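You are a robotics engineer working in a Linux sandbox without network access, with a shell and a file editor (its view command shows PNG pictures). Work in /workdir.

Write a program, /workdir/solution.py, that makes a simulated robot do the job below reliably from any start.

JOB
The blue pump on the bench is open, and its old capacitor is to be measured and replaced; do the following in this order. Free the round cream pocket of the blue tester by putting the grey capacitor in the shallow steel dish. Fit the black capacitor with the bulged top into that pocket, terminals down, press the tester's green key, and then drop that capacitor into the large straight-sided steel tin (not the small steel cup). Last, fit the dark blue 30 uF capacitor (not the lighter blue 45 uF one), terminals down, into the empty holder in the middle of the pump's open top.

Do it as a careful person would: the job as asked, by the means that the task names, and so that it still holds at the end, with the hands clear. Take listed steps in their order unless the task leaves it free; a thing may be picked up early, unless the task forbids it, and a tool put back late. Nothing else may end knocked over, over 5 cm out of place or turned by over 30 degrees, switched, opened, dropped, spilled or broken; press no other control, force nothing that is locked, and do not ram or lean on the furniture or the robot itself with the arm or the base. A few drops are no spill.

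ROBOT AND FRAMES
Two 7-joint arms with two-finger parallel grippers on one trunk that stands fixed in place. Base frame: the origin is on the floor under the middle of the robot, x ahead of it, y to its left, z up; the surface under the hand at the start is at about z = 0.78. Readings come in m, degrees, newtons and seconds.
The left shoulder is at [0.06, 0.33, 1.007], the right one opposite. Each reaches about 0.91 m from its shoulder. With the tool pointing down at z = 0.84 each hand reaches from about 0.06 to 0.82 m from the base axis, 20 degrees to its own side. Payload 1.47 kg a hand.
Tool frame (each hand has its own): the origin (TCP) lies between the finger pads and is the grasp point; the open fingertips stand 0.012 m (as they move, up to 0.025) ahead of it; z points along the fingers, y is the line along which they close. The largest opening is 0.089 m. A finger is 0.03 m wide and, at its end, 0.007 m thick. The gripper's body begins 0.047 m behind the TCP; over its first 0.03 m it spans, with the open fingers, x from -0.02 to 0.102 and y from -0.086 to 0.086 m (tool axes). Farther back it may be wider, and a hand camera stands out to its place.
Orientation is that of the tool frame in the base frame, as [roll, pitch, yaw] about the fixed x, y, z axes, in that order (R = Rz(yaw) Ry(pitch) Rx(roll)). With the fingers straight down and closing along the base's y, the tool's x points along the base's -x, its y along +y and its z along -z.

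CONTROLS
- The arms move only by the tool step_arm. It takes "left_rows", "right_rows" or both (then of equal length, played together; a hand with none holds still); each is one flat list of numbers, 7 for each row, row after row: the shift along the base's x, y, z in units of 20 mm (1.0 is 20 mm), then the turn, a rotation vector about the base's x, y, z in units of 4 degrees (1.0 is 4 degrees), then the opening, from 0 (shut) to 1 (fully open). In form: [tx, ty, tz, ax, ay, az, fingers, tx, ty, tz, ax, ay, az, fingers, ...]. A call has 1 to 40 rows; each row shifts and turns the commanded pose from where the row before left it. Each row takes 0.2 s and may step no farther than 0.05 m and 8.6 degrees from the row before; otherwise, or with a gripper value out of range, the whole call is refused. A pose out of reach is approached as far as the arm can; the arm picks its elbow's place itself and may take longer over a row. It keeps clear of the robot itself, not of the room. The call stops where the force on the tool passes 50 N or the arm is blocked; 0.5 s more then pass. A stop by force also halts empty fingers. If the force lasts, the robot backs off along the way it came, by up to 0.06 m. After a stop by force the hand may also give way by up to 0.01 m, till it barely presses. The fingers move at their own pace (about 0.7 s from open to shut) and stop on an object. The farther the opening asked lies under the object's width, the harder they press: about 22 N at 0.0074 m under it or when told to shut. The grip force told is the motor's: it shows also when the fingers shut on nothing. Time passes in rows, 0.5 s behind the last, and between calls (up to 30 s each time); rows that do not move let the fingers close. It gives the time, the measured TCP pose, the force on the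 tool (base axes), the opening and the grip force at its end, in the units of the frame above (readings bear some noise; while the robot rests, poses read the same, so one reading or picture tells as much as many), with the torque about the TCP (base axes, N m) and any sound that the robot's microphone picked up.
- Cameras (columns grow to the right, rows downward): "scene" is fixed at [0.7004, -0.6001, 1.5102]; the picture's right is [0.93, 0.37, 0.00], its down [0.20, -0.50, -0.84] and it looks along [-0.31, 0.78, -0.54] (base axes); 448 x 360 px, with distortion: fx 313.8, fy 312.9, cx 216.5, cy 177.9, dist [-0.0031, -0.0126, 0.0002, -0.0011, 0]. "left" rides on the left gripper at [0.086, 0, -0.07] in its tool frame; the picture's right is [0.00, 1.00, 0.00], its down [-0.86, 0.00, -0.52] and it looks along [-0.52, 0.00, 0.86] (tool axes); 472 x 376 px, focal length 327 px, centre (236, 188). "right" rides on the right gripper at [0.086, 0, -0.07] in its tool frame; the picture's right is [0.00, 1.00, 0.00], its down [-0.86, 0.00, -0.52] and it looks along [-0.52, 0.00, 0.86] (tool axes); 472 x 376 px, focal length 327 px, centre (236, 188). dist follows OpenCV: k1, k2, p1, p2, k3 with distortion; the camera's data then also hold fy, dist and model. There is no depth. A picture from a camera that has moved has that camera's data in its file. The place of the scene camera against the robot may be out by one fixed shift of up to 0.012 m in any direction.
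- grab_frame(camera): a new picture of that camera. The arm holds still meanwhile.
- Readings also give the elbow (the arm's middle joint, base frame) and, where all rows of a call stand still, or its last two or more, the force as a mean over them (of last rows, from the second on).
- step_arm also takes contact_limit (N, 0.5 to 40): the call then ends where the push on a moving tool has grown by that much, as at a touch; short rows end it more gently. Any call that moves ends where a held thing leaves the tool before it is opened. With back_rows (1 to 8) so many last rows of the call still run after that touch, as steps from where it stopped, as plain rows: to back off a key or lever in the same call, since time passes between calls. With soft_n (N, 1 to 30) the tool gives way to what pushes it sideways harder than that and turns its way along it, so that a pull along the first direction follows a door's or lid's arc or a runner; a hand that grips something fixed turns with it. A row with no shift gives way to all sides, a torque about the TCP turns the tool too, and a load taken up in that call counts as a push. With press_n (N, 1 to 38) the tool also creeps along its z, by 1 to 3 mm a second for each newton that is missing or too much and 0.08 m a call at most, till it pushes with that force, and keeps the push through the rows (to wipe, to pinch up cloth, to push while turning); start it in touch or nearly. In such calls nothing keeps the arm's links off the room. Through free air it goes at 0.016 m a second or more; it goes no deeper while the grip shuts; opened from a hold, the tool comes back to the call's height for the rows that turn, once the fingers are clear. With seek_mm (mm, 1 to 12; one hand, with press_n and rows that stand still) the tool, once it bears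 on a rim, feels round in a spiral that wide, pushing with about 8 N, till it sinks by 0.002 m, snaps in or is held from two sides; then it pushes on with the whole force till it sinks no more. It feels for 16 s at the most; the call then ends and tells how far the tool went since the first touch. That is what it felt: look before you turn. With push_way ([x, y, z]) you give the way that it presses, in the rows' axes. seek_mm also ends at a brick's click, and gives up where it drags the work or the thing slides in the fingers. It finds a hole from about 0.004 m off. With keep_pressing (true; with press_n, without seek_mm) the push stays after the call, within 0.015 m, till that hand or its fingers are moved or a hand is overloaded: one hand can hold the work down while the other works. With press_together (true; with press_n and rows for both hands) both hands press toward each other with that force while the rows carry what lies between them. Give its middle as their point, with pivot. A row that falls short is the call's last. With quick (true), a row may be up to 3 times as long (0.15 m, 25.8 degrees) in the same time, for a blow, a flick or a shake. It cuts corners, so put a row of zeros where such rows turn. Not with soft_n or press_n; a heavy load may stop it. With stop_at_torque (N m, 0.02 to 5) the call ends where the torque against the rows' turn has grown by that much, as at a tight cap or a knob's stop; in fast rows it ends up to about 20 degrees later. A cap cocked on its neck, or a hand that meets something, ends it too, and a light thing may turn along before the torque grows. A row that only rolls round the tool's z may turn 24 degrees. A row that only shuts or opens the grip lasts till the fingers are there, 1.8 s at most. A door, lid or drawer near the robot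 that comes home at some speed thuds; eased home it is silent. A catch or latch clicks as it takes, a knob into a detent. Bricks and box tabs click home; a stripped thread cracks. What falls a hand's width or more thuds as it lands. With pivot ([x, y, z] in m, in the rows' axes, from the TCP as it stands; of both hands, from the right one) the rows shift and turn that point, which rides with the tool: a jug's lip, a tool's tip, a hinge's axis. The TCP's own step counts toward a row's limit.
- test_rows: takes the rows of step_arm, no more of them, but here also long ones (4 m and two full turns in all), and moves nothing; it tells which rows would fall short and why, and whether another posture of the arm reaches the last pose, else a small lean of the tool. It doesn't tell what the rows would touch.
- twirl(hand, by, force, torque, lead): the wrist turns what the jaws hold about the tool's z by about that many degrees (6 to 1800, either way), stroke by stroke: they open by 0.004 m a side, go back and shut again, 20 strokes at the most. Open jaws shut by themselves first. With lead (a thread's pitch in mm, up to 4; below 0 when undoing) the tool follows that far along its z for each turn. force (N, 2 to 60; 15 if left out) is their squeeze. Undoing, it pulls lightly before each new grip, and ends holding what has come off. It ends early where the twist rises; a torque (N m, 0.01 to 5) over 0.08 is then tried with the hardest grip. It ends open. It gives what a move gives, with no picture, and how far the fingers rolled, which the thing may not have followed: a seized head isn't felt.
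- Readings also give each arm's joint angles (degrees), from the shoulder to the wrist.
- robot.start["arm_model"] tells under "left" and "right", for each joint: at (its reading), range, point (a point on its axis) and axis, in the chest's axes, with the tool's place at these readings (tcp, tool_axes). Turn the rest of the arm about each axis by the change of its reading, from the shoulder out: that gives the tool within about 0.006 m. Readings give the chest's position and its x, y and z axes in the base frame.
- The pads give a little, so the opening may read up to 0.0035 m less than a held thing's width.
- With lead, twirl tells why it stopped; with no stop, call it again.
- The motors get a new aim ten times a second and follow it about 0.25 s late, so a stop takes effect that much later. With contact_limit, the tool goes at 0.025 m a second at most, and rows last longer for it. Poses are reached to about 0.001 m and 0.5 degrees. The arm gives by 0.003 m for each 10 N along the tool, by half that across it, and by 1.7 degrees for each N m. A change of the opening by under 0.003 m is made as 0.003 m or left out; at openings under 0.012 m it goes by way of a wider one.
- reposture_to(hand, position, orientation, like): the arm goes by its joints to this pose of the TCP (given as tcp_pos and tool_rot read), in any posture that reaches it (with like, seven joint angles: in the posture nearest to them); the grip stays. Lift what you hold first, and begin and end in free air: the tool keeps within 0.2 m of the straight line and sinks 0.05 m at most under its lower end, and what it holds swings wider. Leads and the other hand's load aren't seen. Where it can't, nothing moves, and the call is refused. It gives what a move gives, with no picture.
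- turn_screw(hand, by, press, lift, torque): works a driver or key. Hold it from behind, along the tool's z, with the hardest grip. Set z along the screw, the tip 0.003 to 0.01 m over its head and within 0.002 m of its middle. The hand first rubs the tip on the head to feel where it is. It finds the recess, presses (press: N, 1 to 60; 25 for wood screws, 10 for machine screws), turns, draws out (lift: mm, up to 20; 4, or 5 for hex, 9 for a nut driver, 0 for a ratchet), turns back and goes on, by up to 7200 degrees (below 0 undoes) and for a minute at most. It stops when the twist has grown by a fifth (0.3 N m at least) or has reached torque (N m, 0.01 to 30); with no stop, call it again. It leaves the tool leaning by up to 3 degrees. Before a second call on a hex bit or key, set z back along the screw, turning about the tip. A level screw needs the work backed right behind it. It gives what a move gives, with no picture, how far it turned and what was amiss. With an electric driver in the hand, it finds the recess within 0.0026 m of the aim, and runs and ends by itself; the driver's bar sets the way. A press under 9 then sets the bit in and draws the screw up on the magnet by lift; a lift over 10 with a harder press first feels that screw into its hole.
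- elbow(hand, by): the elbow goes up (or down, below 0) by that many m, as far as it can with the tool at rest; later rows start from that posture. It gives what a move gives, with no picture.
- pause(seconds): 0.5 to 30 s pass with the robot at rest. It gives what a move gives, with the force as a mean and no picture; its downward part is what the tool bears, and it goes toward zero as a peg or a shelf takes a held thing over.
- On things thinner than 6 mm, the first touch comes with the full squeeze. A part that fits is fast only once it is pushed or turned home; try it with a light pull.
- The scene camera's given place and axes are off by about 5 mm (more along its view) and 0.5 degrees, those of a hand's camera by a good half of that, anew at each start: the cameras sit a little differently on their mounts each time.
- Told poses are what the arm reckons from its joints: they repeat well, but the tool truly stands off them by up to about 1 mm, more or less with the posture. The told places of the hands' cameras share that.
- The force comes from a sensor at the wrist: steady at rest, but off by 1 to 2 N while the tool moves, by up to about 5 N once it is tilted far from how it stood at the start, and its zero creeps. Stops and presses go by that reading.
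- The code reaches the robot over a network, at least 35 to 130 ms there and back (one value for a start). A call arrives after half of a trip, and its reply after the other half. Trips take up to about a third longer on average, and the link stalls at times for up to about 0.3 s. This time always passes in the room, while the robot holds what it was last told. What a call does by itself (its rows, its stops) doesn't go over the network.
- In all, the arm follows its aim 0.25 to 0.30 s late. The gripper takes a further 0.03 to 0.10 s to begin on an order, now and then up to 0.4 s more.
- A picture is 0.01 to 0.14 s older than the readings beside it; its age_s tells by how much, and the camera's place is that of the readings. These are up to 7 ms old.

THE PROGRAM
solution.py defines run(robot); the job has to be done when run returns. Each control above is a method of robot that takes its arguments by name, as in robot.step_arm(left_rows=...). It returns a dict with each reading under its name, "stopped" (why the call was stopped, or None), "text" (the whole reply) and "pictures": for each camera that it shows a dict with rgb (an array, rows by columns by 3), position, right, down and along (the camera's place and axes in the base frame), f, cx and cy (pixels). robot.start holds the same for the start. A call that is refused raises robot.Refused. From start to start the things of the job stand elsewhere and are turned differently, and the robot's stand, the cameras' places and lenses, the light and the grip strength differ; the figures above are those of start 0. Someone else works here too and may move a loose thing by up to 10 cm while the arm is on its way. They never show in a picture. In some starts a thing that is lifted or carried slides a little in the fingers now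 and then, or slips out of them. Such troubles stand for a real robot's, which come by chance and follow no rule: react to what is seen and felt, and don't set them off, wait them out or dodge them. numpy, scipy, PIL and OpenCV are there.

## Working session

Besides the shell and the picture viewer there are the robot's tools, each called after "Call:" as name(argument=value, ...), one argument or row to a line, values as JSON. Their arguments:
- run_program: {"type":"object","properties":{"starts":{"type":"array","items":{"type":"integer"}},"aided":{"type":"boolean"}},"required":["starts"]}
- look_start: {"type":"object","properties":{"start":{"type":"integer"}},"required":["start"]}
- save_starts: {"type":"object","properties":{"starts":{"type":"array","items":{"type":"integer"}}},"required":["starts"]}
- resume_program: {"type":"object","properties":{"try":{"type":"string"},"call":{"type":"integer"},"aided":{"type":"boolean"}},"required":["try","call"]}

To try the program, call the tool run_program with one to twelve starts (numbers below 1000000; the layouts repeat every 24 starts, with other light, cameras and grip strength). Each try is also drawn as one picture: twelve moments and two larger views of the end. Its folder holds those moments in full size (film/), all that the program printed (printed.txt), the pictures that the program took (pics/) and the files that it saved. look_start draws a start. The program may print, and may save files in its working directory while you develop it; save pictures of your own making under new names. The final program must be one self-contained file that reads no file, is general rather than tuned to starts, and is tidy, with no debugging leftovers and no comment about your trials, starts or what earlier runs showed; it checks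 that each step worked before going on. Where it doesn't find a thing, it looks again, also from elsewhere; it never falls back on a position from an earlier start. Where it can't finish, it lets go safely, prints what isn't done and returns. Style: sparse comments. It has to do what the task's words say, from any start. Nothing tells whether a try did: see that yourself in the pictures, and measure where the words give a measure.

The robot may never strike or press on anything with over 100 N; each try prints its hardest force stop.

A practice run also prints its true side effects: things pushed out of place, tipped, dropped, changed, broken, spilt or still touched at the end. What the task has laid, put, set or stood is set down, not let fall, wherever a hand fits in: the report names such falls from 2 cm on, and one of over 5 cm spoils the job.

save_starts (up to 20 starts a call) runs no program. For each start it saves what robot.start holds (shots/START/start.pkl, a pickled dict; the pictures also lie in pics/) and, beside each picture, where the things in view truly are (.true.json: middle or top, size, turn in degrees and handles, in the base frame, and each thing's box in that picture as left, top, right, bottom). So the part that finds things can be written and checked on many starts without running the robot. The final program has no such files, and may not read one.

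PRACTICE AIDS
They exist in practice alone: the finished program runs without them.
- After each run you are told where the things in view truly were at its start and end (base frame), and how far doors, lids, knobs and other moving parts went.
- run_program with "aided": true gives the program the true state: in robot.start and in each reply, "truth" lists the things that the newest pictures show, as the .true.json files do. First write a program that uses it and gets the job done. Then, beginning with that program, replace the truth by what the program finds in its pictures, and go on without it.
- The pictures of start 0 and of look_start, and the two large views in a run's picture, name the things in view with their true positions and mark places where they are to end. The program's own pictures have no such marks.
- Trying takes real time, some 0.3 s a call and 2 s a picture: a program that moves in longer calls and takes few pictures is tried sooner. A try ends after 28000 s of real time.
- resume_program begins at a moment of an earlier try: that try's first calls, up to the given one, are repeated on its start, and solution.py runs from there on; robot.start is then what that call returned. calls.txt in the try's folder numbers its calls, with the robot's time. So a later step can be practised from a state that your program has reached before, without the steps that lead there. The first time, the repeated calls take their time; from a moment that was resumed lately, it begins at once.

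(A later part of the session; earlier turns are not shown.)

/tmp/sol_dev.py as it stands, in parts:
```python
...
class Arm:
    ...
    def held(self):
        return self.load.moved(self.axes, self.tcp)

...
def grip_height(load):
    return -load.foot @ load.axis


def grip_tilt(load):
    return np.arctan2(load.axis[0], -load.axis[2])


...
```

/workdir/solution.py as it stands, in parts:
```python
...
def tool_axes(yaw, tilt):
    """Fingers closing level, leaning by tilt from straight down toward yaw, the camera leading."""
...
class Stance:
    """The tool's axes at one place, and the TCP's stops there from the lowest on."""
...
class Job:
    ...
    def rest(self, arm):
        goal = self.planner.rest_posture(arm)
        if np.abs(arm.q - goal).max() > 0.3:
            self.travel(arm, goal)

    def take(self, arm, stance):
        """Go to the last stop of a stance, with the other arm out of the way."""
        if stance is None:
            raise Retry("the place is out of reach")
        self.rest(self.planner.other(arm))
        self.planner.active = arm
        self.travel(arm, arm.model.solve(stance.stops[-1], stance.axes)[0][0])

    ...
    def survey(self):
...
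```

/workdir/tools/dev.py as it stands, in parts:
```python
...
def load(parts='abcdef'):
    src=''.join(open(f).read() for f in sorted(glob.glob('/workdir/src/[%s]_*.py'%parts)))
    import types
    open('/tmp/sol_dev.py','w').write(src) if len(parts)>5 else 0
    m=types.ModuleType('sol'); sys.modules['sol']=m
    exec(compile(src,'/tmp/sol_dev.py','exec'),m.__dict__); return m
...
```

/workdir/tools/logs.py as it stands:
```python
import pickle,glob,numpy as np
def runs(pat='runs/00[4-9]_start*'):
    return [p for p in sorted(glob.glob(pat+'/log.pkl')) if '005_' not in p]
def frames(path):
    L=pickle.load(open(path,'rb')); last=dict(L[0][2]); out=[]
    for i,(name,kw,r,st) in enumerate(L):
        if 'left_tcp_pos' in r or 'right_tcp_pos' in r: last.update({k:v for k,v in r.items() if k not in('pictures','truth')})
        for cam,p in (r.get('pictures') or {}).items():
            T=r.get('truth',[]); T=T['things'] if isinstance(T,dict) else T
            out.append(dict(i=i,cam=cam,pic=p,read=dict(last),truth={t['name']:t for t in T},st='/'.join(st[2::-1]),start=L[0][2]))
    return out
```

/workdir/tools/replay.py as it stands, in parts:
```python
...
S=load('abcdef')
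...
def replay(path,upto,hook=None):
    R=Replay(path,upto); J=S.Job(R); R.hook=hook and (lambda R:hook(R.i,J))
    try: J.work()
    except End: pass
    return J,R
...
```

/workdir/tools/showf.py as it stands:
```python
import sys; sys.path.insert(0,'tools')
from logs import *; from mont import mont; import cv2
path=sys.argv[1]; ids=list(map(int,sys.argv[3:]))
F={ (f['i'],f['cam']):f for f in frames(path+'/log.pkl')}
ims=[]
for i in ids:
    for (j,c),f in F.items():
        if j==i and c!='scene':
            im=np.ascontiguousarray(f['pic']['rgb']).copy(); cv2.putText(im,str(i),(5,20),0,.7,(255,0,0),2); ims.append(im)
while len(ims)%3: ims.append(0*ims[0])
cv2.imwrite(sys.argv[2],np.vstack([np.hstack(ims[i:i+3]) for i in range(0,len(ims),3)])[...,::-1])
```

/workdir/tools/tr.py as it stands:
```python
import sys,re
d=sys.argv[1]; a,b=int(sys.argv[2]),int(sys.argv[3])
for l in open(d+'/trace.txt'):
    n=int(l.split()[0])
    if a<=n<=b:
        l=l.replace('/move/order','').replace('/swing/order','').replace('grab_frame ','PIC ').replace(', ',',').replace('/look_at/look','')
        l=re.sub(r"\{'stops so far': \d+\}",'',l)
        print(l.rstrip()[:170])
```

View /workdir/v/a1.png

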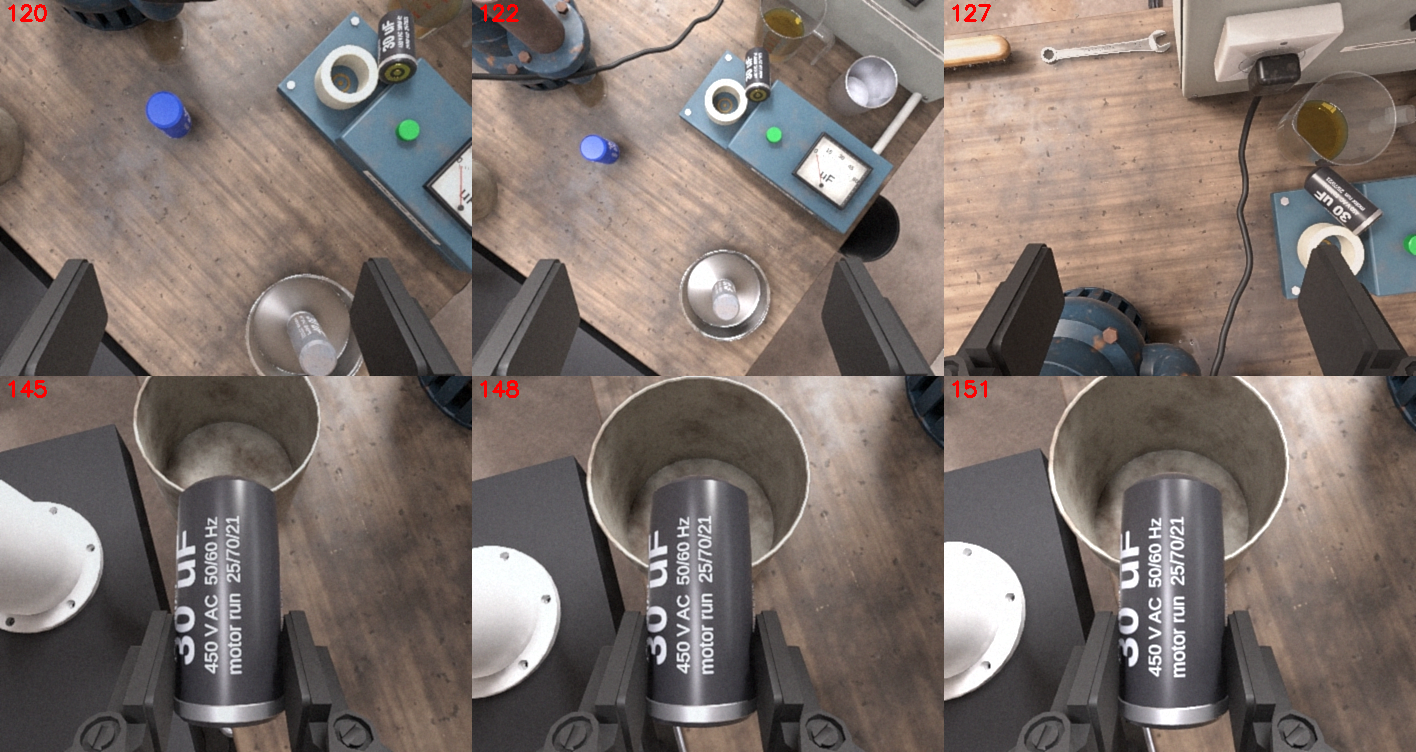

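```bash
cd /workdir && cat > /tmp/t.py <<'EOF'
import sys; sys.path.insert(0,'tools')
from replay import *
def hook(i,J):
    a=J.planner.active
    if i>=138 and a.load: print(i,a.load.foot,a.load.axis,'h',round(S.grip_height(a.load),3),'tilt',round(np.degrees(S.grip_tilt(a.load))),'| held',a.held.foot,a.held.axis)
J,R=replay('runs/017_start0',176,hook)
for i in (140,145,148,151,154,157,175):
    T=R.log[i][2]['truth']; T=T['things'] if isinstance(T,dict) else T
    print(i,[t for t in T if 'bulged' in t['name']])
EOF
python /tmp/t.py; python tools/showf.py runs/017_start0 v/a1.png 138 140 154 157 170 175
```

```text
the grey capacitor slipped out of the fingers
the black capacitor slipped out of the fingers
139 [-0.0167  0.      0.0014] [0.7193 0.     0.6947] h 0.011 tilt 134 | held [0.6847 0.0289 0.8565] [ 0.7372  0.5004 -0.454 ]
140 [-0.0172 -0.0003  0.0055] [0.7172 0.     0.6969] h 0.009 tilt 134 | held [0.6851 0.0295 0.8525] [ 0.7361  0.4996 -0.4568]
141 [-0.0172 -0.0003  0.0055] [0.7172 0.     0.6969] h 0.009 tilt 134 | held [0.6838 0.0303 0.9346] [ 0.7349  0.4969 -0.4614]
142 [-0.0172 -0.0003  0.0055] [0.7172 0.     0.6969] h 0.009 tilt 134 | held [0.6837 0.03   0.9849] [ 0.7349  0.4969 -0.4614]
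143 [-0.0172 -0.0003  0.0055] [0.7172 0.     0.6969] h 0.009 tilt 134 | held [0.5649 0.0691 0.9887] [ 0.7332  0.5821 -0.3515]
144 [-0.0172 -0.0003  0.0055] [0.7172 0.     0.6969] h 0.009 tilt 134 | held [0.2115 0.1871 0.925 ] [ 0.2823  0.9593 -0.0031]
145 [-0.0173 -0.0001  0.0057] [0.7195 0.     0.6945] h 0.008 tilt 134 | held [0.2117 0.1871 0.9247] [0.2823 0.9593 0.0002]
146 [-0.0173 -0.0001  0.0057] [0.7195 0.     0.6945] h 0.008 tilt 134 | held [0.2252 0.2361 0.9247] [0.2852 0.9585 0.002 ]
147 [-0.0173 -0.0001  0.0057] [0.7195 0.     0.6945] h 0.008 tilt 134 | held [0.2255 0.2363 0.9022] [0.2863 0.9581 0.0002]
148 [-0.0175 -0.0001  0.0058] [0.7171 0.     0.697 ] h 0.009 tilt 134 | held [0.2254 0.2362 0.9021] [ 0.2863  0.9581 -0.0032]
149 [-0.0175 -0.0001  0.0058] [0.7171 0.     0.697 ] h 0.009 tilt 134 | held [0.226  0.2352 0.8952] [ 0.2863  0.9581 -0.0015]
150 [-0.0175 -0.0001  0.0058] [0.7171 0.     0.697 ] h 0.009 tilt 134 | held [0.2257 0.2357 0.8888] [0.2869 0.958  0.002 ]
the black capacitor does not go down into the tin
151 [-0.0172 -0.0001  0.0053] [0.7324 0.     0.6808] h 0.009 tilt 133 | held [0.2258 0.2356 0.8893] [0.2867 0.9577 0.0243]
152 [-0.0172 -0.0001  0.0053] [0.7324 0.     0.6808] h 0.009 tilt 133 | held [0.2259 0.2357 0.926 ] [0.2867 0.9577 0.0243]
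153 [-0.0172 -0.0001  0.0053] [0.7324 0.     0.6808] h 0.009 tilt 133 | held [0.2863 0.1643 0.9253] [ 0.4178  0.9085 -0.0001]
154 [-0.0171 -0.      0.0052] [0.7337 0.     0.6795] h 0.009 tilt 133 | held [0.2864 0.1643 0.9254] [0.4178 0.9085 0.0016]
155 [-0.0171 -0.      0.0052] [0.7337 0.     0.6795] h 0.009 tilt 133 | held [0.2814 0.1669 0.9259] [ 0.4083  0.9129 -0.0001]
156 [-0.0171 -0.      0.0052] [0.7337 0.     0.6795] h 0.009 tilt 133 | held [0.2866 0.1646 0.8122] [0.4168 0.909  0.0016]
157 [-0.0175 -0.0001  0.0057] [0.7415 0.     0.671 ] h 0.009 tilt 132 | held [0.2866 0.1647 0.8116] [0.4168 0.9089 0.0132]
158 [-0.0175 -0.0001  0.0057] [0.7415 0.     0.671 ] h 0.009 tilt 132 | held [0.2864 0.1644 0.805 ] [ 0.4158  0.9095 -0.0043]
169 [-0.038   0.      0.0235] [ 0.9613  0.     -0.2756] h 0.043 tilt 74 | held [0.2855 0.1649 0.8006] [0.4154 0.9096 0.0028]
170 [-0.039   0.0003  0.0236] [ 0.9604 -0.     -0.2785] h 0.044 tilt 74 | held [0.2854 0.1639 0.8007] [0.4157 0.9095 0.0058]
171 [-0.039   0.0003  0.0236] [ 0.9604 -0.     -0.2785] h 0.044 tilt 74 | held [0.3009 0.1558 0.9336] [0.4157 0.9095 0.0058]
172 [-0.039   0.0003  0.0236] [ 0.9604 -0.     -0.2785] h 0.044 tilt 74 | held [0.3074 0.1679 1.0359] [0.3744 0.7465 0.5501]
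173 [-0.039   0.0003  0.0236] [ 0.9604 -0.     -0.2785] h 0.044 tilt 74 | held [0.2906 0.2671 0.9259] [0.1726 0.4387 0.8819]
174 [-0.039   0.0003  0.0236] [ 0.9604 -0.     -0.2785] h 0.044 tilt 74 | held [0.2216 0.2322 0.9053] [ 0.0015 -0.0018  1.    ]
175 [-0.0382  0.0003  0.0253] [ 0.956  -0.     -0.2933] h 0.044 tilt 73 | held [0.2222 0.2339 0.9056] [-0.0027 -0.0165  0.9999]
176 [-0.0382  0.0003  0.0253] [ 0.956  -0.     -0.2933] h 0.044 tilt 73 | held [0.2265 0.2514 0.9116] [0.0189 0.0553 0.9983]
140 [{'name': 'bulged capacitor', 'centre': [0.717, 0.051, 0.833], 'size': [0.041, 0.041, 0.09], 'yaw': 101.0, 'tilt': 115, 'foot_top_z': [0.787, 0.878]}]
145 [{'name': 'bulged capacitor', 'centre': [0.225, 0.228, 0.925], 'size': [0.041, 0.041, 0.09], 'yaw': 166.0, 'tilt': 88, 'foot_top_z': [0.895, 0.956]}]
148 [{'name': 'bulged capacitor', 'centre': [0.238, 0.278, 0.902], 'size': [0.041, 0.041, 0.09], 'yaw': 166.0, 'tilt': 88, 'foot_top_z': [0.871, 0.932]}]
151 [{'name': 'bulged capacitor', 'centre': [0.239, 0.277, 0.89], 'size': [0.041, 0.041, 0.09], 'yaw': 169.0, 'tilt': 85, 'foot_top_z': [0.857, 0.923]}]
154 [{'name': 'bulged capacitor', 'centre': [0.302, 0.205, 0.925], 'size': [0.041, 0.041, 0.09], 'yaw': 160.0, 'tilt': 86, 'foot_top_z': [0.893, 0.957]}]
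157 [{'name': 'bulged capacitor', 'centre': [0.305, 0.204, 0.812], 'size': [0.041, 0.041, 0.09], 'yaw': 159.0, 'tilt': 87, 'foot_top_z': [0.78, 0.844]}]
175 [{'name': 'bulged capacitor', 'centre': [0.222, 0.232, 0.949], 'size': [0.041, 0.041, 0.09], 'yaw': -159.0, 'tilt': 0, 'foot_top_z': [0.904, 0.994]}]
```

View /workdir/v/a1.png

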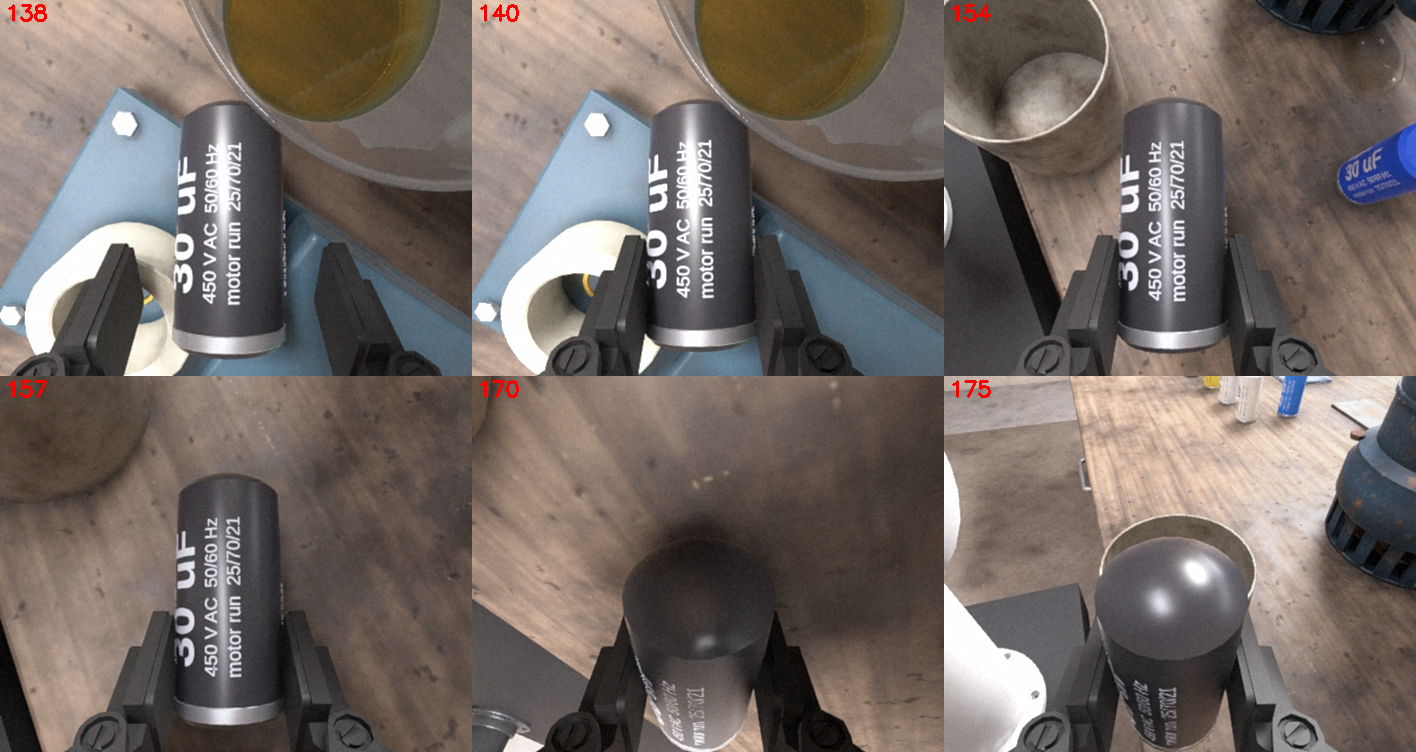

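```bash
cd /workdir && cat > /tmp/t.py <<'EOF'
import pickle
L=pickle.load(open('runs/017_start0/log.pkl','rb'))
for i in (144,146,147,176,178,179,180):
    print(i,L[i][0],{k:(v[:7] if isinstance(v,list) else v) for k,v in L[i][1].items()}); print(L[i][2]['text'][:1500]); print()
EOF
python /tmp/t.py; python tools/tr.py runs/017_start0 200 260 | grep -v REFUSED
```

```text
144 reposture_to {'hand': 'right', 'position': [0.21586045497683348, 0.19454606212038206, 0.9408842891522733], 'orientation': [179.99538476245155, -44.179682857935916, 73.46502091826014], 'like': [72.70970488790095, 1.2607911909144731, 0.6065914458970401, 143.2597463916679, -0.6574277557932107, -8.702463998319532, 0.5259228844735788]}
time_s: 275.6
left_tcp_pos: [0.227, 0.5294, 1.3]
left_tool_rot: [-180.0, -20.0, 50.1]
left_wrist_force: [-0.4, 0.0, 0.4]
left_torque: [-0.04, -0.04, -0.02]
left_opening: 0.0887
left_grip_force: 0.0
left_joint angles: [-48.0, -40.4, -0.7, 99.6, -1.0, 100.9, 1.1]
left_elbow: [-0.041, 0.219, 1.2642]
right_tcp_pos: [0.2142, 0.1952, 0.9409]
right_tool_rot: [-180.0, -44.0, 73.6]
right_wrist_force: [-0.3, 1.5, -1.4]
right_torque: [-0.15, -0.01, -0.06]
right_opening: 0.04
right_grip_force: 21.9
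right_joint angles: [69.4, 1.2, 4.0, 143.1, -1.3, -8.4, 1.1]
right_elbow: [0.077, -0.2739, 1.299]
chest position: [-0.0002, 0.0, 1.007]
chest axes: [[1.0, 0.0, 0.0002], [0.0, 1.0, -0.0001], [-0.0002, 0.0001, 1.0]]

146 step_arm {'right_rows': [0.20919705022079088, 0.8467713770088607, 0.00017125508150234964, -0.006562141327625662, 0.0020716642495805233, 0.00011394255676378276, 0.0]}
time_s: 277.3
left_tcp_pos: [0.2272, 0.5293, 1.3]
left_tool_rot: [-180.0, -20.0, 50.1]
left_wrist_force: [-0.1, -0.2, 0.4]
left_torque: [-0.01, -0.01, -0.01]
left_opening: 0.0887
left_grip_force: 0.1
left_joint angles: [-48.0, -40.5, -0.7, 99.6, -1.0, 100.8, 1.1]
left_elbow: [-0.041, 0.219, 1.2642]
right_tcp_pos: [0.2277, 0.2442, 0.9409]
right_tool_rot: [179.9, -44.1, 73.5]
right_wrist_force: [0.4, 1.4, -1.7]
right_torque: [-0.09, 0.03, -0.01]
right_opening: 0.04
right_grip_force: 21.7
right_joint angles: [75.8, 9.4, -2.3, 132.5, -1.3, -6.0, 1.6]
right_elbow: [0.0871, -0.2339, 1.2869]
right hand out of reach, approached as far as the arm can: row 4 (row 4: the arm would meet the other arm; short by 0.017 m and 0.0 degrees)
right joints allow a turn about the tool's z of: [0.0, -30.0]
chest position: [0.0, -0.0001, 1.007]
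chest axes: [[1.0, 0.0, 0.0], [0.0, 1.0, 0.0], [0.0, 0.0, 1.0]]

147 step_arm {'right_rows': [0.0, 0.0, -0.5684932722725633, 0.0, 0.0, 0.0, 0.0], 'contact_limit': 5}
time_s: 278.9
left_tcp_pos: [0.2272, 0.5293, 1.3]
left_tool_rot: [-180.0, -20.0, 50.1]
left_wrist_force: [-0.2, 0.0, 0.5]
left_torque: [-0.04, -0.01, -0.02]
left_opening: 0.0887
left_grip_force: 0.1
left_joint angles: [-48.0, -40.5, -0.7, 99.6, -1.0, 100.8, 1.1]
left_elbow: [-0.041, 0.219, 1.2642]
right_tcp_pos: [0.228, 0.2444, 0.9184]
right_tool_rot: [179.8, -44.0, 73.5]
right_wrist_force: [0.6, 1.5, -1.4]
right_torque: [-0.13, 0.04, -0.01]
right_opening: 0.04
right_grip_force: 21.8
right_joint angles: [75.9, 12.5, -2.5, 133.1, -1.3, -9.6, 1.7]
right_elbow: [0.09, -0.2191, 1.2819]
right joints allow a turn about the tool's z of: [250.0, -30.0]
chest position: [0.0, -0.0001, 1.007]
chest axes: [[1.0, 0.0, 0.0], [0.0, 1.0, 0.0], [0.0, 0.0, 1.0]]

176 reposture_to {'hand': 'right', 'position': [0.22341449093301746, 0.2412524015974744, 0.9553366923918925], 'orientation': [-179.73685412036235, -69.66263988007464, 73.88375002205244], 'like': [73.28690544566113, 19.507621170314742, 0.700019184654287, 140.65823277839286, -0.17535110584307406, -49.828593571923705, -0.08724277872405319]}
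time_s: 338.1
left_tcp_pos: [0.2274, 0.5292, 1.2998]
left_tool_rot: [180.0, -20.0, 50.1]
left_wrist_force: [-0.4, -0.4, 0.7]
left_torque: [0.02, -0.04, -0.02]
left_opening: 0.0887
left_grip_force: 0.0
left_joint angles: [-48.0, -40.4, -0.7, 99.6, -1.0, 100.8, 1.2]
left_elbow: [-0.041, 0.219, 1.2642]
right_tcp_pos: [0.2235, 0.2415, 0.9562]
right_tool_rot: [-179.5, -69.6, 73.6]
right_wrist_force: [1.0, 2.2, -1.7]
right_torque: [0.0, 0.0, 0.03]
right_opening: 0.0403
right_grip_force: 21.5
right_joint angles: [73.1, 19.3, 1.0, 140.7, 0.1, -49.5, -0.2]
right_elbow: [0.1019, -0.19, 1.2657]
chest position: [0.0, -0.0001, 1.007]
chest axes: [[1.0, 0.0, 0.0], [0.0, 1.0, 0.0], [0.0, 0.0, 1.0]]

178 step_arm {'right_rows': [0.060381055253731775, 0.1979375382487436, 0.1173654057909368, -0.2473916471573451, 0.06137738768267921, 0.00545143973141363, 0.0]}
time_s: 339.9
left_tcp_pos: [0.2273, 0.5292, 1.2998]
left_tool_rot: [180.0, -20.0, 50.1]
left_wrist_force: [-0.5, -0.3, 0.7]
left_torque: [0.0, -0.06, -0.03]
left_opening: 0.0887
left_grip_force: 0.0
left_joint angles: [-48.0, -40.4, -0.7, 99.6, -1.0, 100.8, 1.2]
left_elbow: [-0.041, 0.219, 1.2642]
right_tcp_pos: [0.226, 0.2501, 0.96]
right_tool_rot: [-179.8, -67.4, 73.9]
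right_wrist_force: [0.8, 2.0, -1.5]
right_torque: [-0.04, 0.02, 0.01]
right_opening: 0.0403
right_grip_force: 21.9
right_joint angles: [73.1, 18.1, 1.1, 138.8, 0.3, -44.3, -0.4]
right_elbow: [0.0998, -0.1949, 1.2691]
right hand out of reach, approached as far as the arm can: row 1 (row 1: the arm would meet the other arm; short by 0.004 m and 1.0 degrees)
right joints allow a turn about the tool's z of: [0.0, -30.0]
chest position: [0.0, -0.0001, 1.007]
chest axes: [[1.0, 0.0, 0.0], [0.0, 1.0, 0.0], [0.0, 0.0, 1.0]]

179 step_arm {'right_rows': [0.004663030196384865, 0.04960008542220784, 0.04310041303149936, -0.07559363432411126, 0.025465138694162715, -0.007509976376489626, 0.0]}
time_s: 341.0
left_tcp_pos: [0.2273, 0.5292, 1.2998]
left_tool_rot: [180.0, -20.0, 50.1]
left_wrist_force: [-0.5, -0.4, 0.4]
left_torque: [0.02, -0.06, -0.03]
left_opening: 0.0887
left_grip_force: 0.0
left_joint angles: [-48.0, -40.4, -0.7, 99.6, -1.0, 100.8, 1.2]
left_elbow: [-0.041, 0.219, 1.2642]
right_tcp_pos: [0.226, 0.2501, 0.9599]
right_tool_rot: [-179.8, -67.4, 73.9]
right_wrist_force: [0.9, 1.9, -1.5]
right_torque: [-0.05, 0.02, 0.03]
right_opening: 0.0403
right_grip_force: 21.3
right_joint angles: [73.1, 18.1, 1.1, 138.8, 0.3, -44.3, -0.4]
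right_elbow: [0.0998, -0.1949, 1.2691]
right joints allow a turn about the tool's z of: [0.0, -30.0]
chest position: [0.0, -0.0001, 1.007]
chest axes: [[1.0, 0.0, 0.0], [0.0, 1.0, 0.0], [0.0, 0.0, 1.0]]

180 step_arm {'right_rows': [0.06248510917092054, 0.19920546846350362, 0.18013378397219726, -0.31484901568524226, 0.0868076883892623, 0.002075090666775589, 0.0]}
time_s: 341.9
left_tcp_pos: [0.2273, 0.5292, 1.2998]
left_tool_rot: [180.0, -20.0, 50.1]
left_wrist_force: [-0.5, -0.4, 0.5]
left_torque: [0.02, -0.06, -0.03]
left_opening: 0.0887
left_grip_force: 0.1
left_joint angles: [-48.0, -40.4, -0.7, 99.6, -1.0, 100.8, 1.2]
left_elbow: [-0.041, 0.219, 1.2642]
right_tcp_pos: [0.226, 0.2501, 0.9599]
right_tool_rot: [-179.8, -67.4, 73.9]
right_wrist_force: [1.0, 1.8, -1.5]
right_torque: [-0.03, 0.03, 0.04]
right_opening: 0.0403
right_grip_force: 22.0
right_joint angles: [73.1, 18.1, 1.1, 138.8, 0.3, -44.3, -0.4]
right_elbow: [0.0998, -0.1949, 1.2691]
right hand out of reach, approached as far as the arm can: row 1 (row 1: the arm would meet the other arm; short by 0.006 m and 1.0 degrees)
right joints allow a turn about the tool's z of: [0.0, -30.0]
chest position: [0.0, -0.0001, 1.007]
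chest axes: [[1.0, 0.0, 0.0], [0.0, 1.0, 0.0], [0.0, 0.0, 1.0]]

200 346.3 move/_inj/order r [0.2231,0.2435,0.9484] [-179.0,-71.0,73.1] F [0.8,2.1,-1.8] o 0.0403 21.7
203 347.4 move/_inj/order r [0.2232,0.2437,0.9408] [-179.7,-72.6,73.8] F [1.2,2.0,-2.0] o 0.0403 21.8
205 348.4 move/_inj/order r [0.2251,0.2496,0.9611] [-179.3,-67.3,73.4] F [1.1,1.7,-1.6] o 0.0403 21.7
209 349.5 move/_inj/order r [0.2218,0.2382,0.9361] [-179.0,-74.1,73.1] F [1.1,2.4,-2.2] o 0.0403 21.7
211 350.6 move/_inj/order r [0.2252,0.2491,0.9618] [-179.2,-67.0,73.2] F [0.9,2.1,-1.7] o 0.0403 22.0
214 351.6 move/_inj/order r [0.2241,0.2486,0.9623] [-179.2,-67.1,73.2] F [0.7,2.0,-1.7] o 0.0403 21.6
216 352.4 move/_inj/order r [0.2247,0.2473,0.9636] [-179.9,-66.6,73.9] F [0.8,2.0,-1.4] o 0.0403 21.7
221 354.3 move/_inj/order r [0.2216,0.2399,0.889] [166.9,-88.9,87.4] F [1.8,2.7,-1.4] o 0.0403 21.7 stopped in row 5 (right hand): the arm was blocked (forearm on somethi
222 356.2 move/_inj/order r [0.2218,0.2395,0.9487] [169.0,-88.8,85.2] F [1.7,2.5,-1.6] o 0.0403 21.9  {'the right forearm leant on something,up to 20 N': '','hardest pres
223 358.8 swing/_inj/order r [0.2596,0.2959,1.1372] [178.0,-68.2,74.6] F [1.0,1.8,-1.4] o 0.0403 21.6  {'hardest press of base,trunk or arm so far': '295 N','stops so far
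224 361.1 swing/_inj/order r [0.2163,0.1082,1.3201] [180.0,-47.9,70.4] F [0.5,1.7,-1.5] o 0.0403 22.0  {'hardest press of base,trunk or arm so far': '295 N','stops so far
226 362.2 swing/_inj/order r [0.1379,0.1331,1.3873] [-179.8,-48.0,80.2] F [0.6,1.6,-1.5] o 0.0403 21.9  {'hardest press of base,trunk or arm so far': '295 N','stops so fa
228 363.2 swing/_inj/order r [0.0969,0.1377,1.416] [-179.7,-47.9,85.1] F [0.5,1.6,-0.8] o 0.0403 22.1  {'hardest press of base,trunk or arm so far': '295 N','stops so far
231 364.8 move/_inj/order r [0.0763,0.1368,1.4299] [-179.7,-48.0,87.7] F [0.7,1.3,-1.6] o 0.0403 21.2  {'hardest press of base,trunk or arm so far': '295 N','stops so far
233 366.3 move/_inj/order r [0.0568,0.1351,1.4426] [-179.6,-48.0,90.0] F [0.7,1.4,-1.4] o 0.0403 22.0  {'hardest press of base,trunk or arm so far': '295 N','stops so far
234 PIC tour right #199
235 369.5 swing/_inj/order r [0.2173,0.1073,1.32] [-179.9,-47.9,70.3] F [0.4,1.2,-1.7] o 0.0403 22.1  {'hardest press of base,trunk or arm so far': '295 N','stops so far'
236 371.4 swing/_inj/order r [0.3255,0.2405,1.1387] [156.6,-59.3,90.1] F [1.6,1.3,-1.7] o 0.0403 21.9  {'hardest press of base,trunk or arm so far': '295 N','stops so far
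238 372.8 swing/_inj/order r [0.3026,0.2484,1.0328] [157.4,-65.1,99.6] F [1.3,2.1,-1.6] o 0.0403 22.2  {'hardest press of base,trunk or arm so far': '295 N','stops so far
239 374.2 swing/_inj/order r [0.245,0.2111,0.9491] [180.0,-73.4,89.6] F [1.3,1.9,-1.9] o 0.0403 21.8  {'hardest press of base,trunk or arm so far': '295 N','stops so far'
240 PIC transfer/put/look right #204
241 376.5 swing/_inj/order r [0.3063,0.2864,1.0421] [162.9,-55.6,89.6] F [0.2,1.8,-2.4] o 0.0403 22.3  {'hardest press of base,trunk or arm so far': '295 N','stops so far
242 379.0 swing/_inj/order r [0.2245,0.2616,1.1749] [-179.9,-39.9,74.4] F [0.5,1.1,-1.5] o 0.0403 21.8  {'hardest press of base,trunk or arm so far': '295 N','stops so fa
243 PIC tour right #207
244 381.9 swing/_inj/order r [0.3137,0.1386,1.3185] [-179.9,-44.0,61.5] F [0.1,1.2,-1.8] o 0.0403 21.6  {'hardest press of base,trunk or arm so far': '295 N','stops so fa
246 383.9 swing/_inj/order r [0.1787,0.1582,1.3831] [-179.8,-46.0,76.2] F [0.4,1.1,-1.3] o 0.0403 22.1  {'hardest press of base,trunk or arm so far': '295 N','stops so fa
248 384.9 swing/_inj/order r [0.113,0.1499,1.4134] [179.8,-47.1,84.0] F [0.5,0.9,-1.3] o 0.0403 22.0  {'hardest press of base,trunk or arm so far': '295 N','stops so far'
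251 387.2 move/_inj/order r [0.081,0.1421,1.4284] [-180.0,-47.5,87.7] F [0.4,1.2,-1.5] o 0.0403 21.9  {'hardest press of base,trunk or arm so far': '295 N','stops so far'
253 388.9 move/_inj/order r [0.0524,0.1312,1.4419] [179.8,-48.0,91.2] F [0.4,1.6,-1.4] o 0.0403 21.7  {'hardest press of base,trunk or arm so far': '295 N','stops so far'
254 PIC tour right #213
255 391.9 swing/_inj/order r [0.2115,0.1057,1.3203] [-179.8,-48.1,70.7] F [0.7,1.2,-1.4] o 0.0403 21.6  {'hardest press of base,trunk or arm so far': '295 N','stops so fa
256 394.5 swing/_inj/order r [0.3222,0.2387,1.1409] [156.6,-59.2,90.3] F [1.1,1.8,-2.2] o 0.0403 22.0  {'hardest press of base,trunk or arm so far': '295 N','stops so far
258 395.9 swing/_inj/order r [0.3006,0.2474,1.034] [156.9,-65.2,99.9] F [0.9,2.1,-1.9] o 0.0403 22.1  {'hardest press of base,trunk or arm so far': '295 N','stops so far'
259 398.1 swing/_inj/order r [0.2453,0.2097,0.9491] [179.4,-73.6,90.1] F [1.3,2.0,-1.2] o 0.0403 21.9  {'hardest press of base,trunk or arm so far': '295 N','stops so far
260 PIC transfer/put/look right #218
```

```bash
cd /workdir && grep -l "meet the\|out of reach, app" -r runs/*/calls.txt | head; cat > /tmp/t.py <<'EOF'
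import pickle,glob,re
for p in sorted(glob.glob('runs/01[0-7]_*/log.pkl')):
    if '017_start0' in p: continue
    try: L=pickle.load(open(p,'rb'))
    except Exception as e: continue
    for i,(n,k,r,st) in enumerate(L):
        for l in r.get('text','').split('\n'):
            if 'out of reach' in l or 'leant' in l or 'hardest press' in l: print(p,i,st[2::-1],l[:200])
EOF
python /tmp/t.py | head -30
cat > tools/probe_self.py <<'EOF'

def _work(self):
    import pickle
    self.survey(); L,R=self.arms; self.rest(L); rng=np.random.default_rng(0); out=[]
    for yaw,tilt,p in ((60,31,(.3,.12,1.02)),(75,60,(.27,.1,1.0)),(90,10,(.3,.12,1.05)),(20,20,(.3,.12,1.02)),(130,30,(.3,.12,1.02))):
        self.take(R,Stance(tool_axes(np.radians(yaw),np.radians(tilt)),[np.array(p)]))
        for k in range(30):
            goal=np.array([rng.uniform(0,.27),rng.uniform(.2,.42),rng.uniform(.8,1.25)])
            if k>=24: goal=np.array([rng.uniform(-.1,.1),rng.uniform(-.3,.1),rng.uniform(.8,1.25)])
            row=[float(v) for v in (goal-R.tcp)/40/.02]+[0,0,0,[1,.45][k%2]]
            r=self.robot.test_rows(right_rows=row*40)
            out.append((R.tcp,R.axes,R.q,L.q,goal,k%2,r['text']))
            if k<2: print(r)
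    pickle.dump(out,open('probe.pkl','wb')); self.rest(R)
Job.work=_work
EOF
cat src/[a-f]_*.py tools/probe_self.py > solution.py
```

```text
runs/017_start2/log.pkl 78 ['travel', 'swing', '_inj'] left hand out of reach, approached as far as the arm can: row 3 (row 3: the arm is stretched; short by 0.014 m and 0.0 degrees)
```

Call:
run_program(
  starts=[4],
  aided=true,
)

```text
start 4: the program ran to its end; ended at 56 s after 167 calls; force stops 0; side effects: none; picture: runs/018_start4/film.png
truly, at the start (base frame, m): grey used capacitor middle [0.85, -0.035, 0.843], turned -90.0 degrees; nut dish middle [0.524, -0.199, 0.801], turned 116.0 degrees; bulged capacitor middle [0.633, -0.024, 0.825], turned 35.0 degrees; pocket of the capacitor tester top [0.85, -0.035, 0.801], turned -90.0 degrees; green test key middle [0.85, -0.13, 0.836], slid to -0.0 (shut 0.0, open 0.004); scrap tin middle [0.464, 0.341, 0.825], turned 167.0 degrees; new dark blue thirty microfarad capacitor middle [0.524, 0.125, 0.822], turned 65.0 degrees
truly, at the end (base frame, m): grey used capacitor middle [0.85, -0.035, 0.843], turned -90.0 degrees; nut dish middle [0.524, -0.199, 0.801], turned 116.0 degrees; bulged capacitor middle [0.633, -0.024, 0.825], turned 35.0 degrees; pocket of the capacitor tester top [0.85, -0.035, 0.801], turned -90.0 degrees; green test key middle [0.85, -0.13, 0.836], slid to -0.0 (shut 0.0, open 0.004); scrap tin middle [0.464, 0.341, 0.825], turned 167.0 degrees; new dark blue thirty microfarad capacitor middle [0.524, 0.125, 0.822], turned 65.0 degrees; blue pump capacitor holder top [0.75, 0.29, 1.049], turned -90.0 degrees
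truly, parts that move: green test key slides from 0 (shut) to 4 (open) mm: -0 at the start, -0 to -0 on the way, -0 at the end; right bench drawer slides from 0 (shut) to 330 (open) mm: 0 at the start, 0 to 0 on the way, 0 at the end; blue pump impeller turns from 0 (shut) to 360 (open) degrees: 0 at the start, 0 to 0 on the way, 0 at the end
.822]}, {'name': 'bulged capacitor', 'centre': [0.633, -0.024, 0.825], 'size': [0.041, 0.041, 0.09], 'yaw': 35.0, 'tilt': 0, 'foot_top_z': [0.78, 0.87]}, {'name': 'pocket of the capacitor tester', 'top': [0.85, -0.035, 0.801], 'size': [0.045, 0.045], 'yaw': -90.0}, {'name': 'green test key', 'centre': [0.85, -0.13, 0.836], 'handles': [[0.85, -0.13, 0.842]], 'moves': 'slides', 'axis': [0.0, 0.0, -1.0], 'now': -0.0, 'shut_open': [0.0, 0.004]}, {'name': 'scrap tin', 'centre': [0.464, 0.341, 0.825], 'size': [0.12, 0.12, 0.09], 'yaw': 167.0, 'tilt': 0, 'foot_top_z': [0.78, 0.87]}, {'name': 'new dark blue thirty microfarad capacitor', 'centre': [0.524, 0.125, 0.822], 'size': [0.04, 0.04, 0.085], 'yaw': 65.0, 'tilt': 0, 'foot_top_z': [0.78, 0.865]}, {'name': 'blue pump capacitor holder', 'top': [0.75, 0.29, 1.049], 'size': [0.044, 0.044], 'yaw': -90.0}], 'pictures': {}}
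{'stopped': None, 'text': 'right hand would fall short: row 28, 29, 30, 31, 32, 33, 34, 35, 36, 37, 38, 39, 40 (row 28: the arm would meet the other arm; short by 0.006 m and 0.0 degrees; no clear posture reaches the last pose from here)', 'right hand would fall short': 'row 28, 29, 30, 31, 32, 33, 34, 35, 36, 37, 38, 39, 40 (row 28: the arm would meet the other arm; short by 0.006 m and 0.0 degrees; no clear posture reaches the last pose from here)', 'truth': [{'name': 'grey used capacitor', 'centre': [0.85, -0.035, 0.843], 'size': [0.04, 0.04, 0.085], 'yaw': -90.0, 'tilt': 0, 'foot_top_z': [0.801, 0.886]}, {'name': 'nut dish', 'centre': [0.524, -0.199, 0.801], 'size': [0.15, 0.146, 0.042], 'yaw': 116.0, 'tilt': 0, 'foot_top_z': [0.78, 0.822]}, {'name': 'bulged capacitor', 'centre': [0.633, -0.024, 0.825], 'size': [0.041, 0.041, 0.09], 'yaw': 35.0, 'tilt': 0, 'foot_top_z': [0.78, 0.87]}, {'name': 'pocket of the capacitor tester', 'top': [0.85, -0.035, 0.801], 'size': [0.045, 0.045], 'yaw': -90.0}, {'name': 'green test key', 'centre': [0.85, -0.13, 0.836], 'handles': [[0.85, -0.13, 0.842]], 'moves': 'slides', 'axis': [0.0, 0.0, -1.0], 'now': -0.0, 'shut_open': [0.0, 0.004]}, {'name': 'scrap tin', 'centre': [0.464, 0.341, 0.825], 'size': [0.12, 0.12, 0.09], 'yaw': 167.0, 'tilt': 0, 'foot_top_z': [0.78, 0.87]}, {'name': 'new dark blue thirty microfarad capacitor', 'centre': [0.524, 0.125, 0.822], 'size': [0.04, 0.04, 0.085], 'yaw': 65.0, 'tilt': 0, 'foot_top_z': [0.78, 0.865]}, {'name': 'blue pump capacitor holder', 'top': [0.75, 0.29, 1.049], 'size': [0.044, 0.044], 'yaw': -90.0}], 'pictures': {}}
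```

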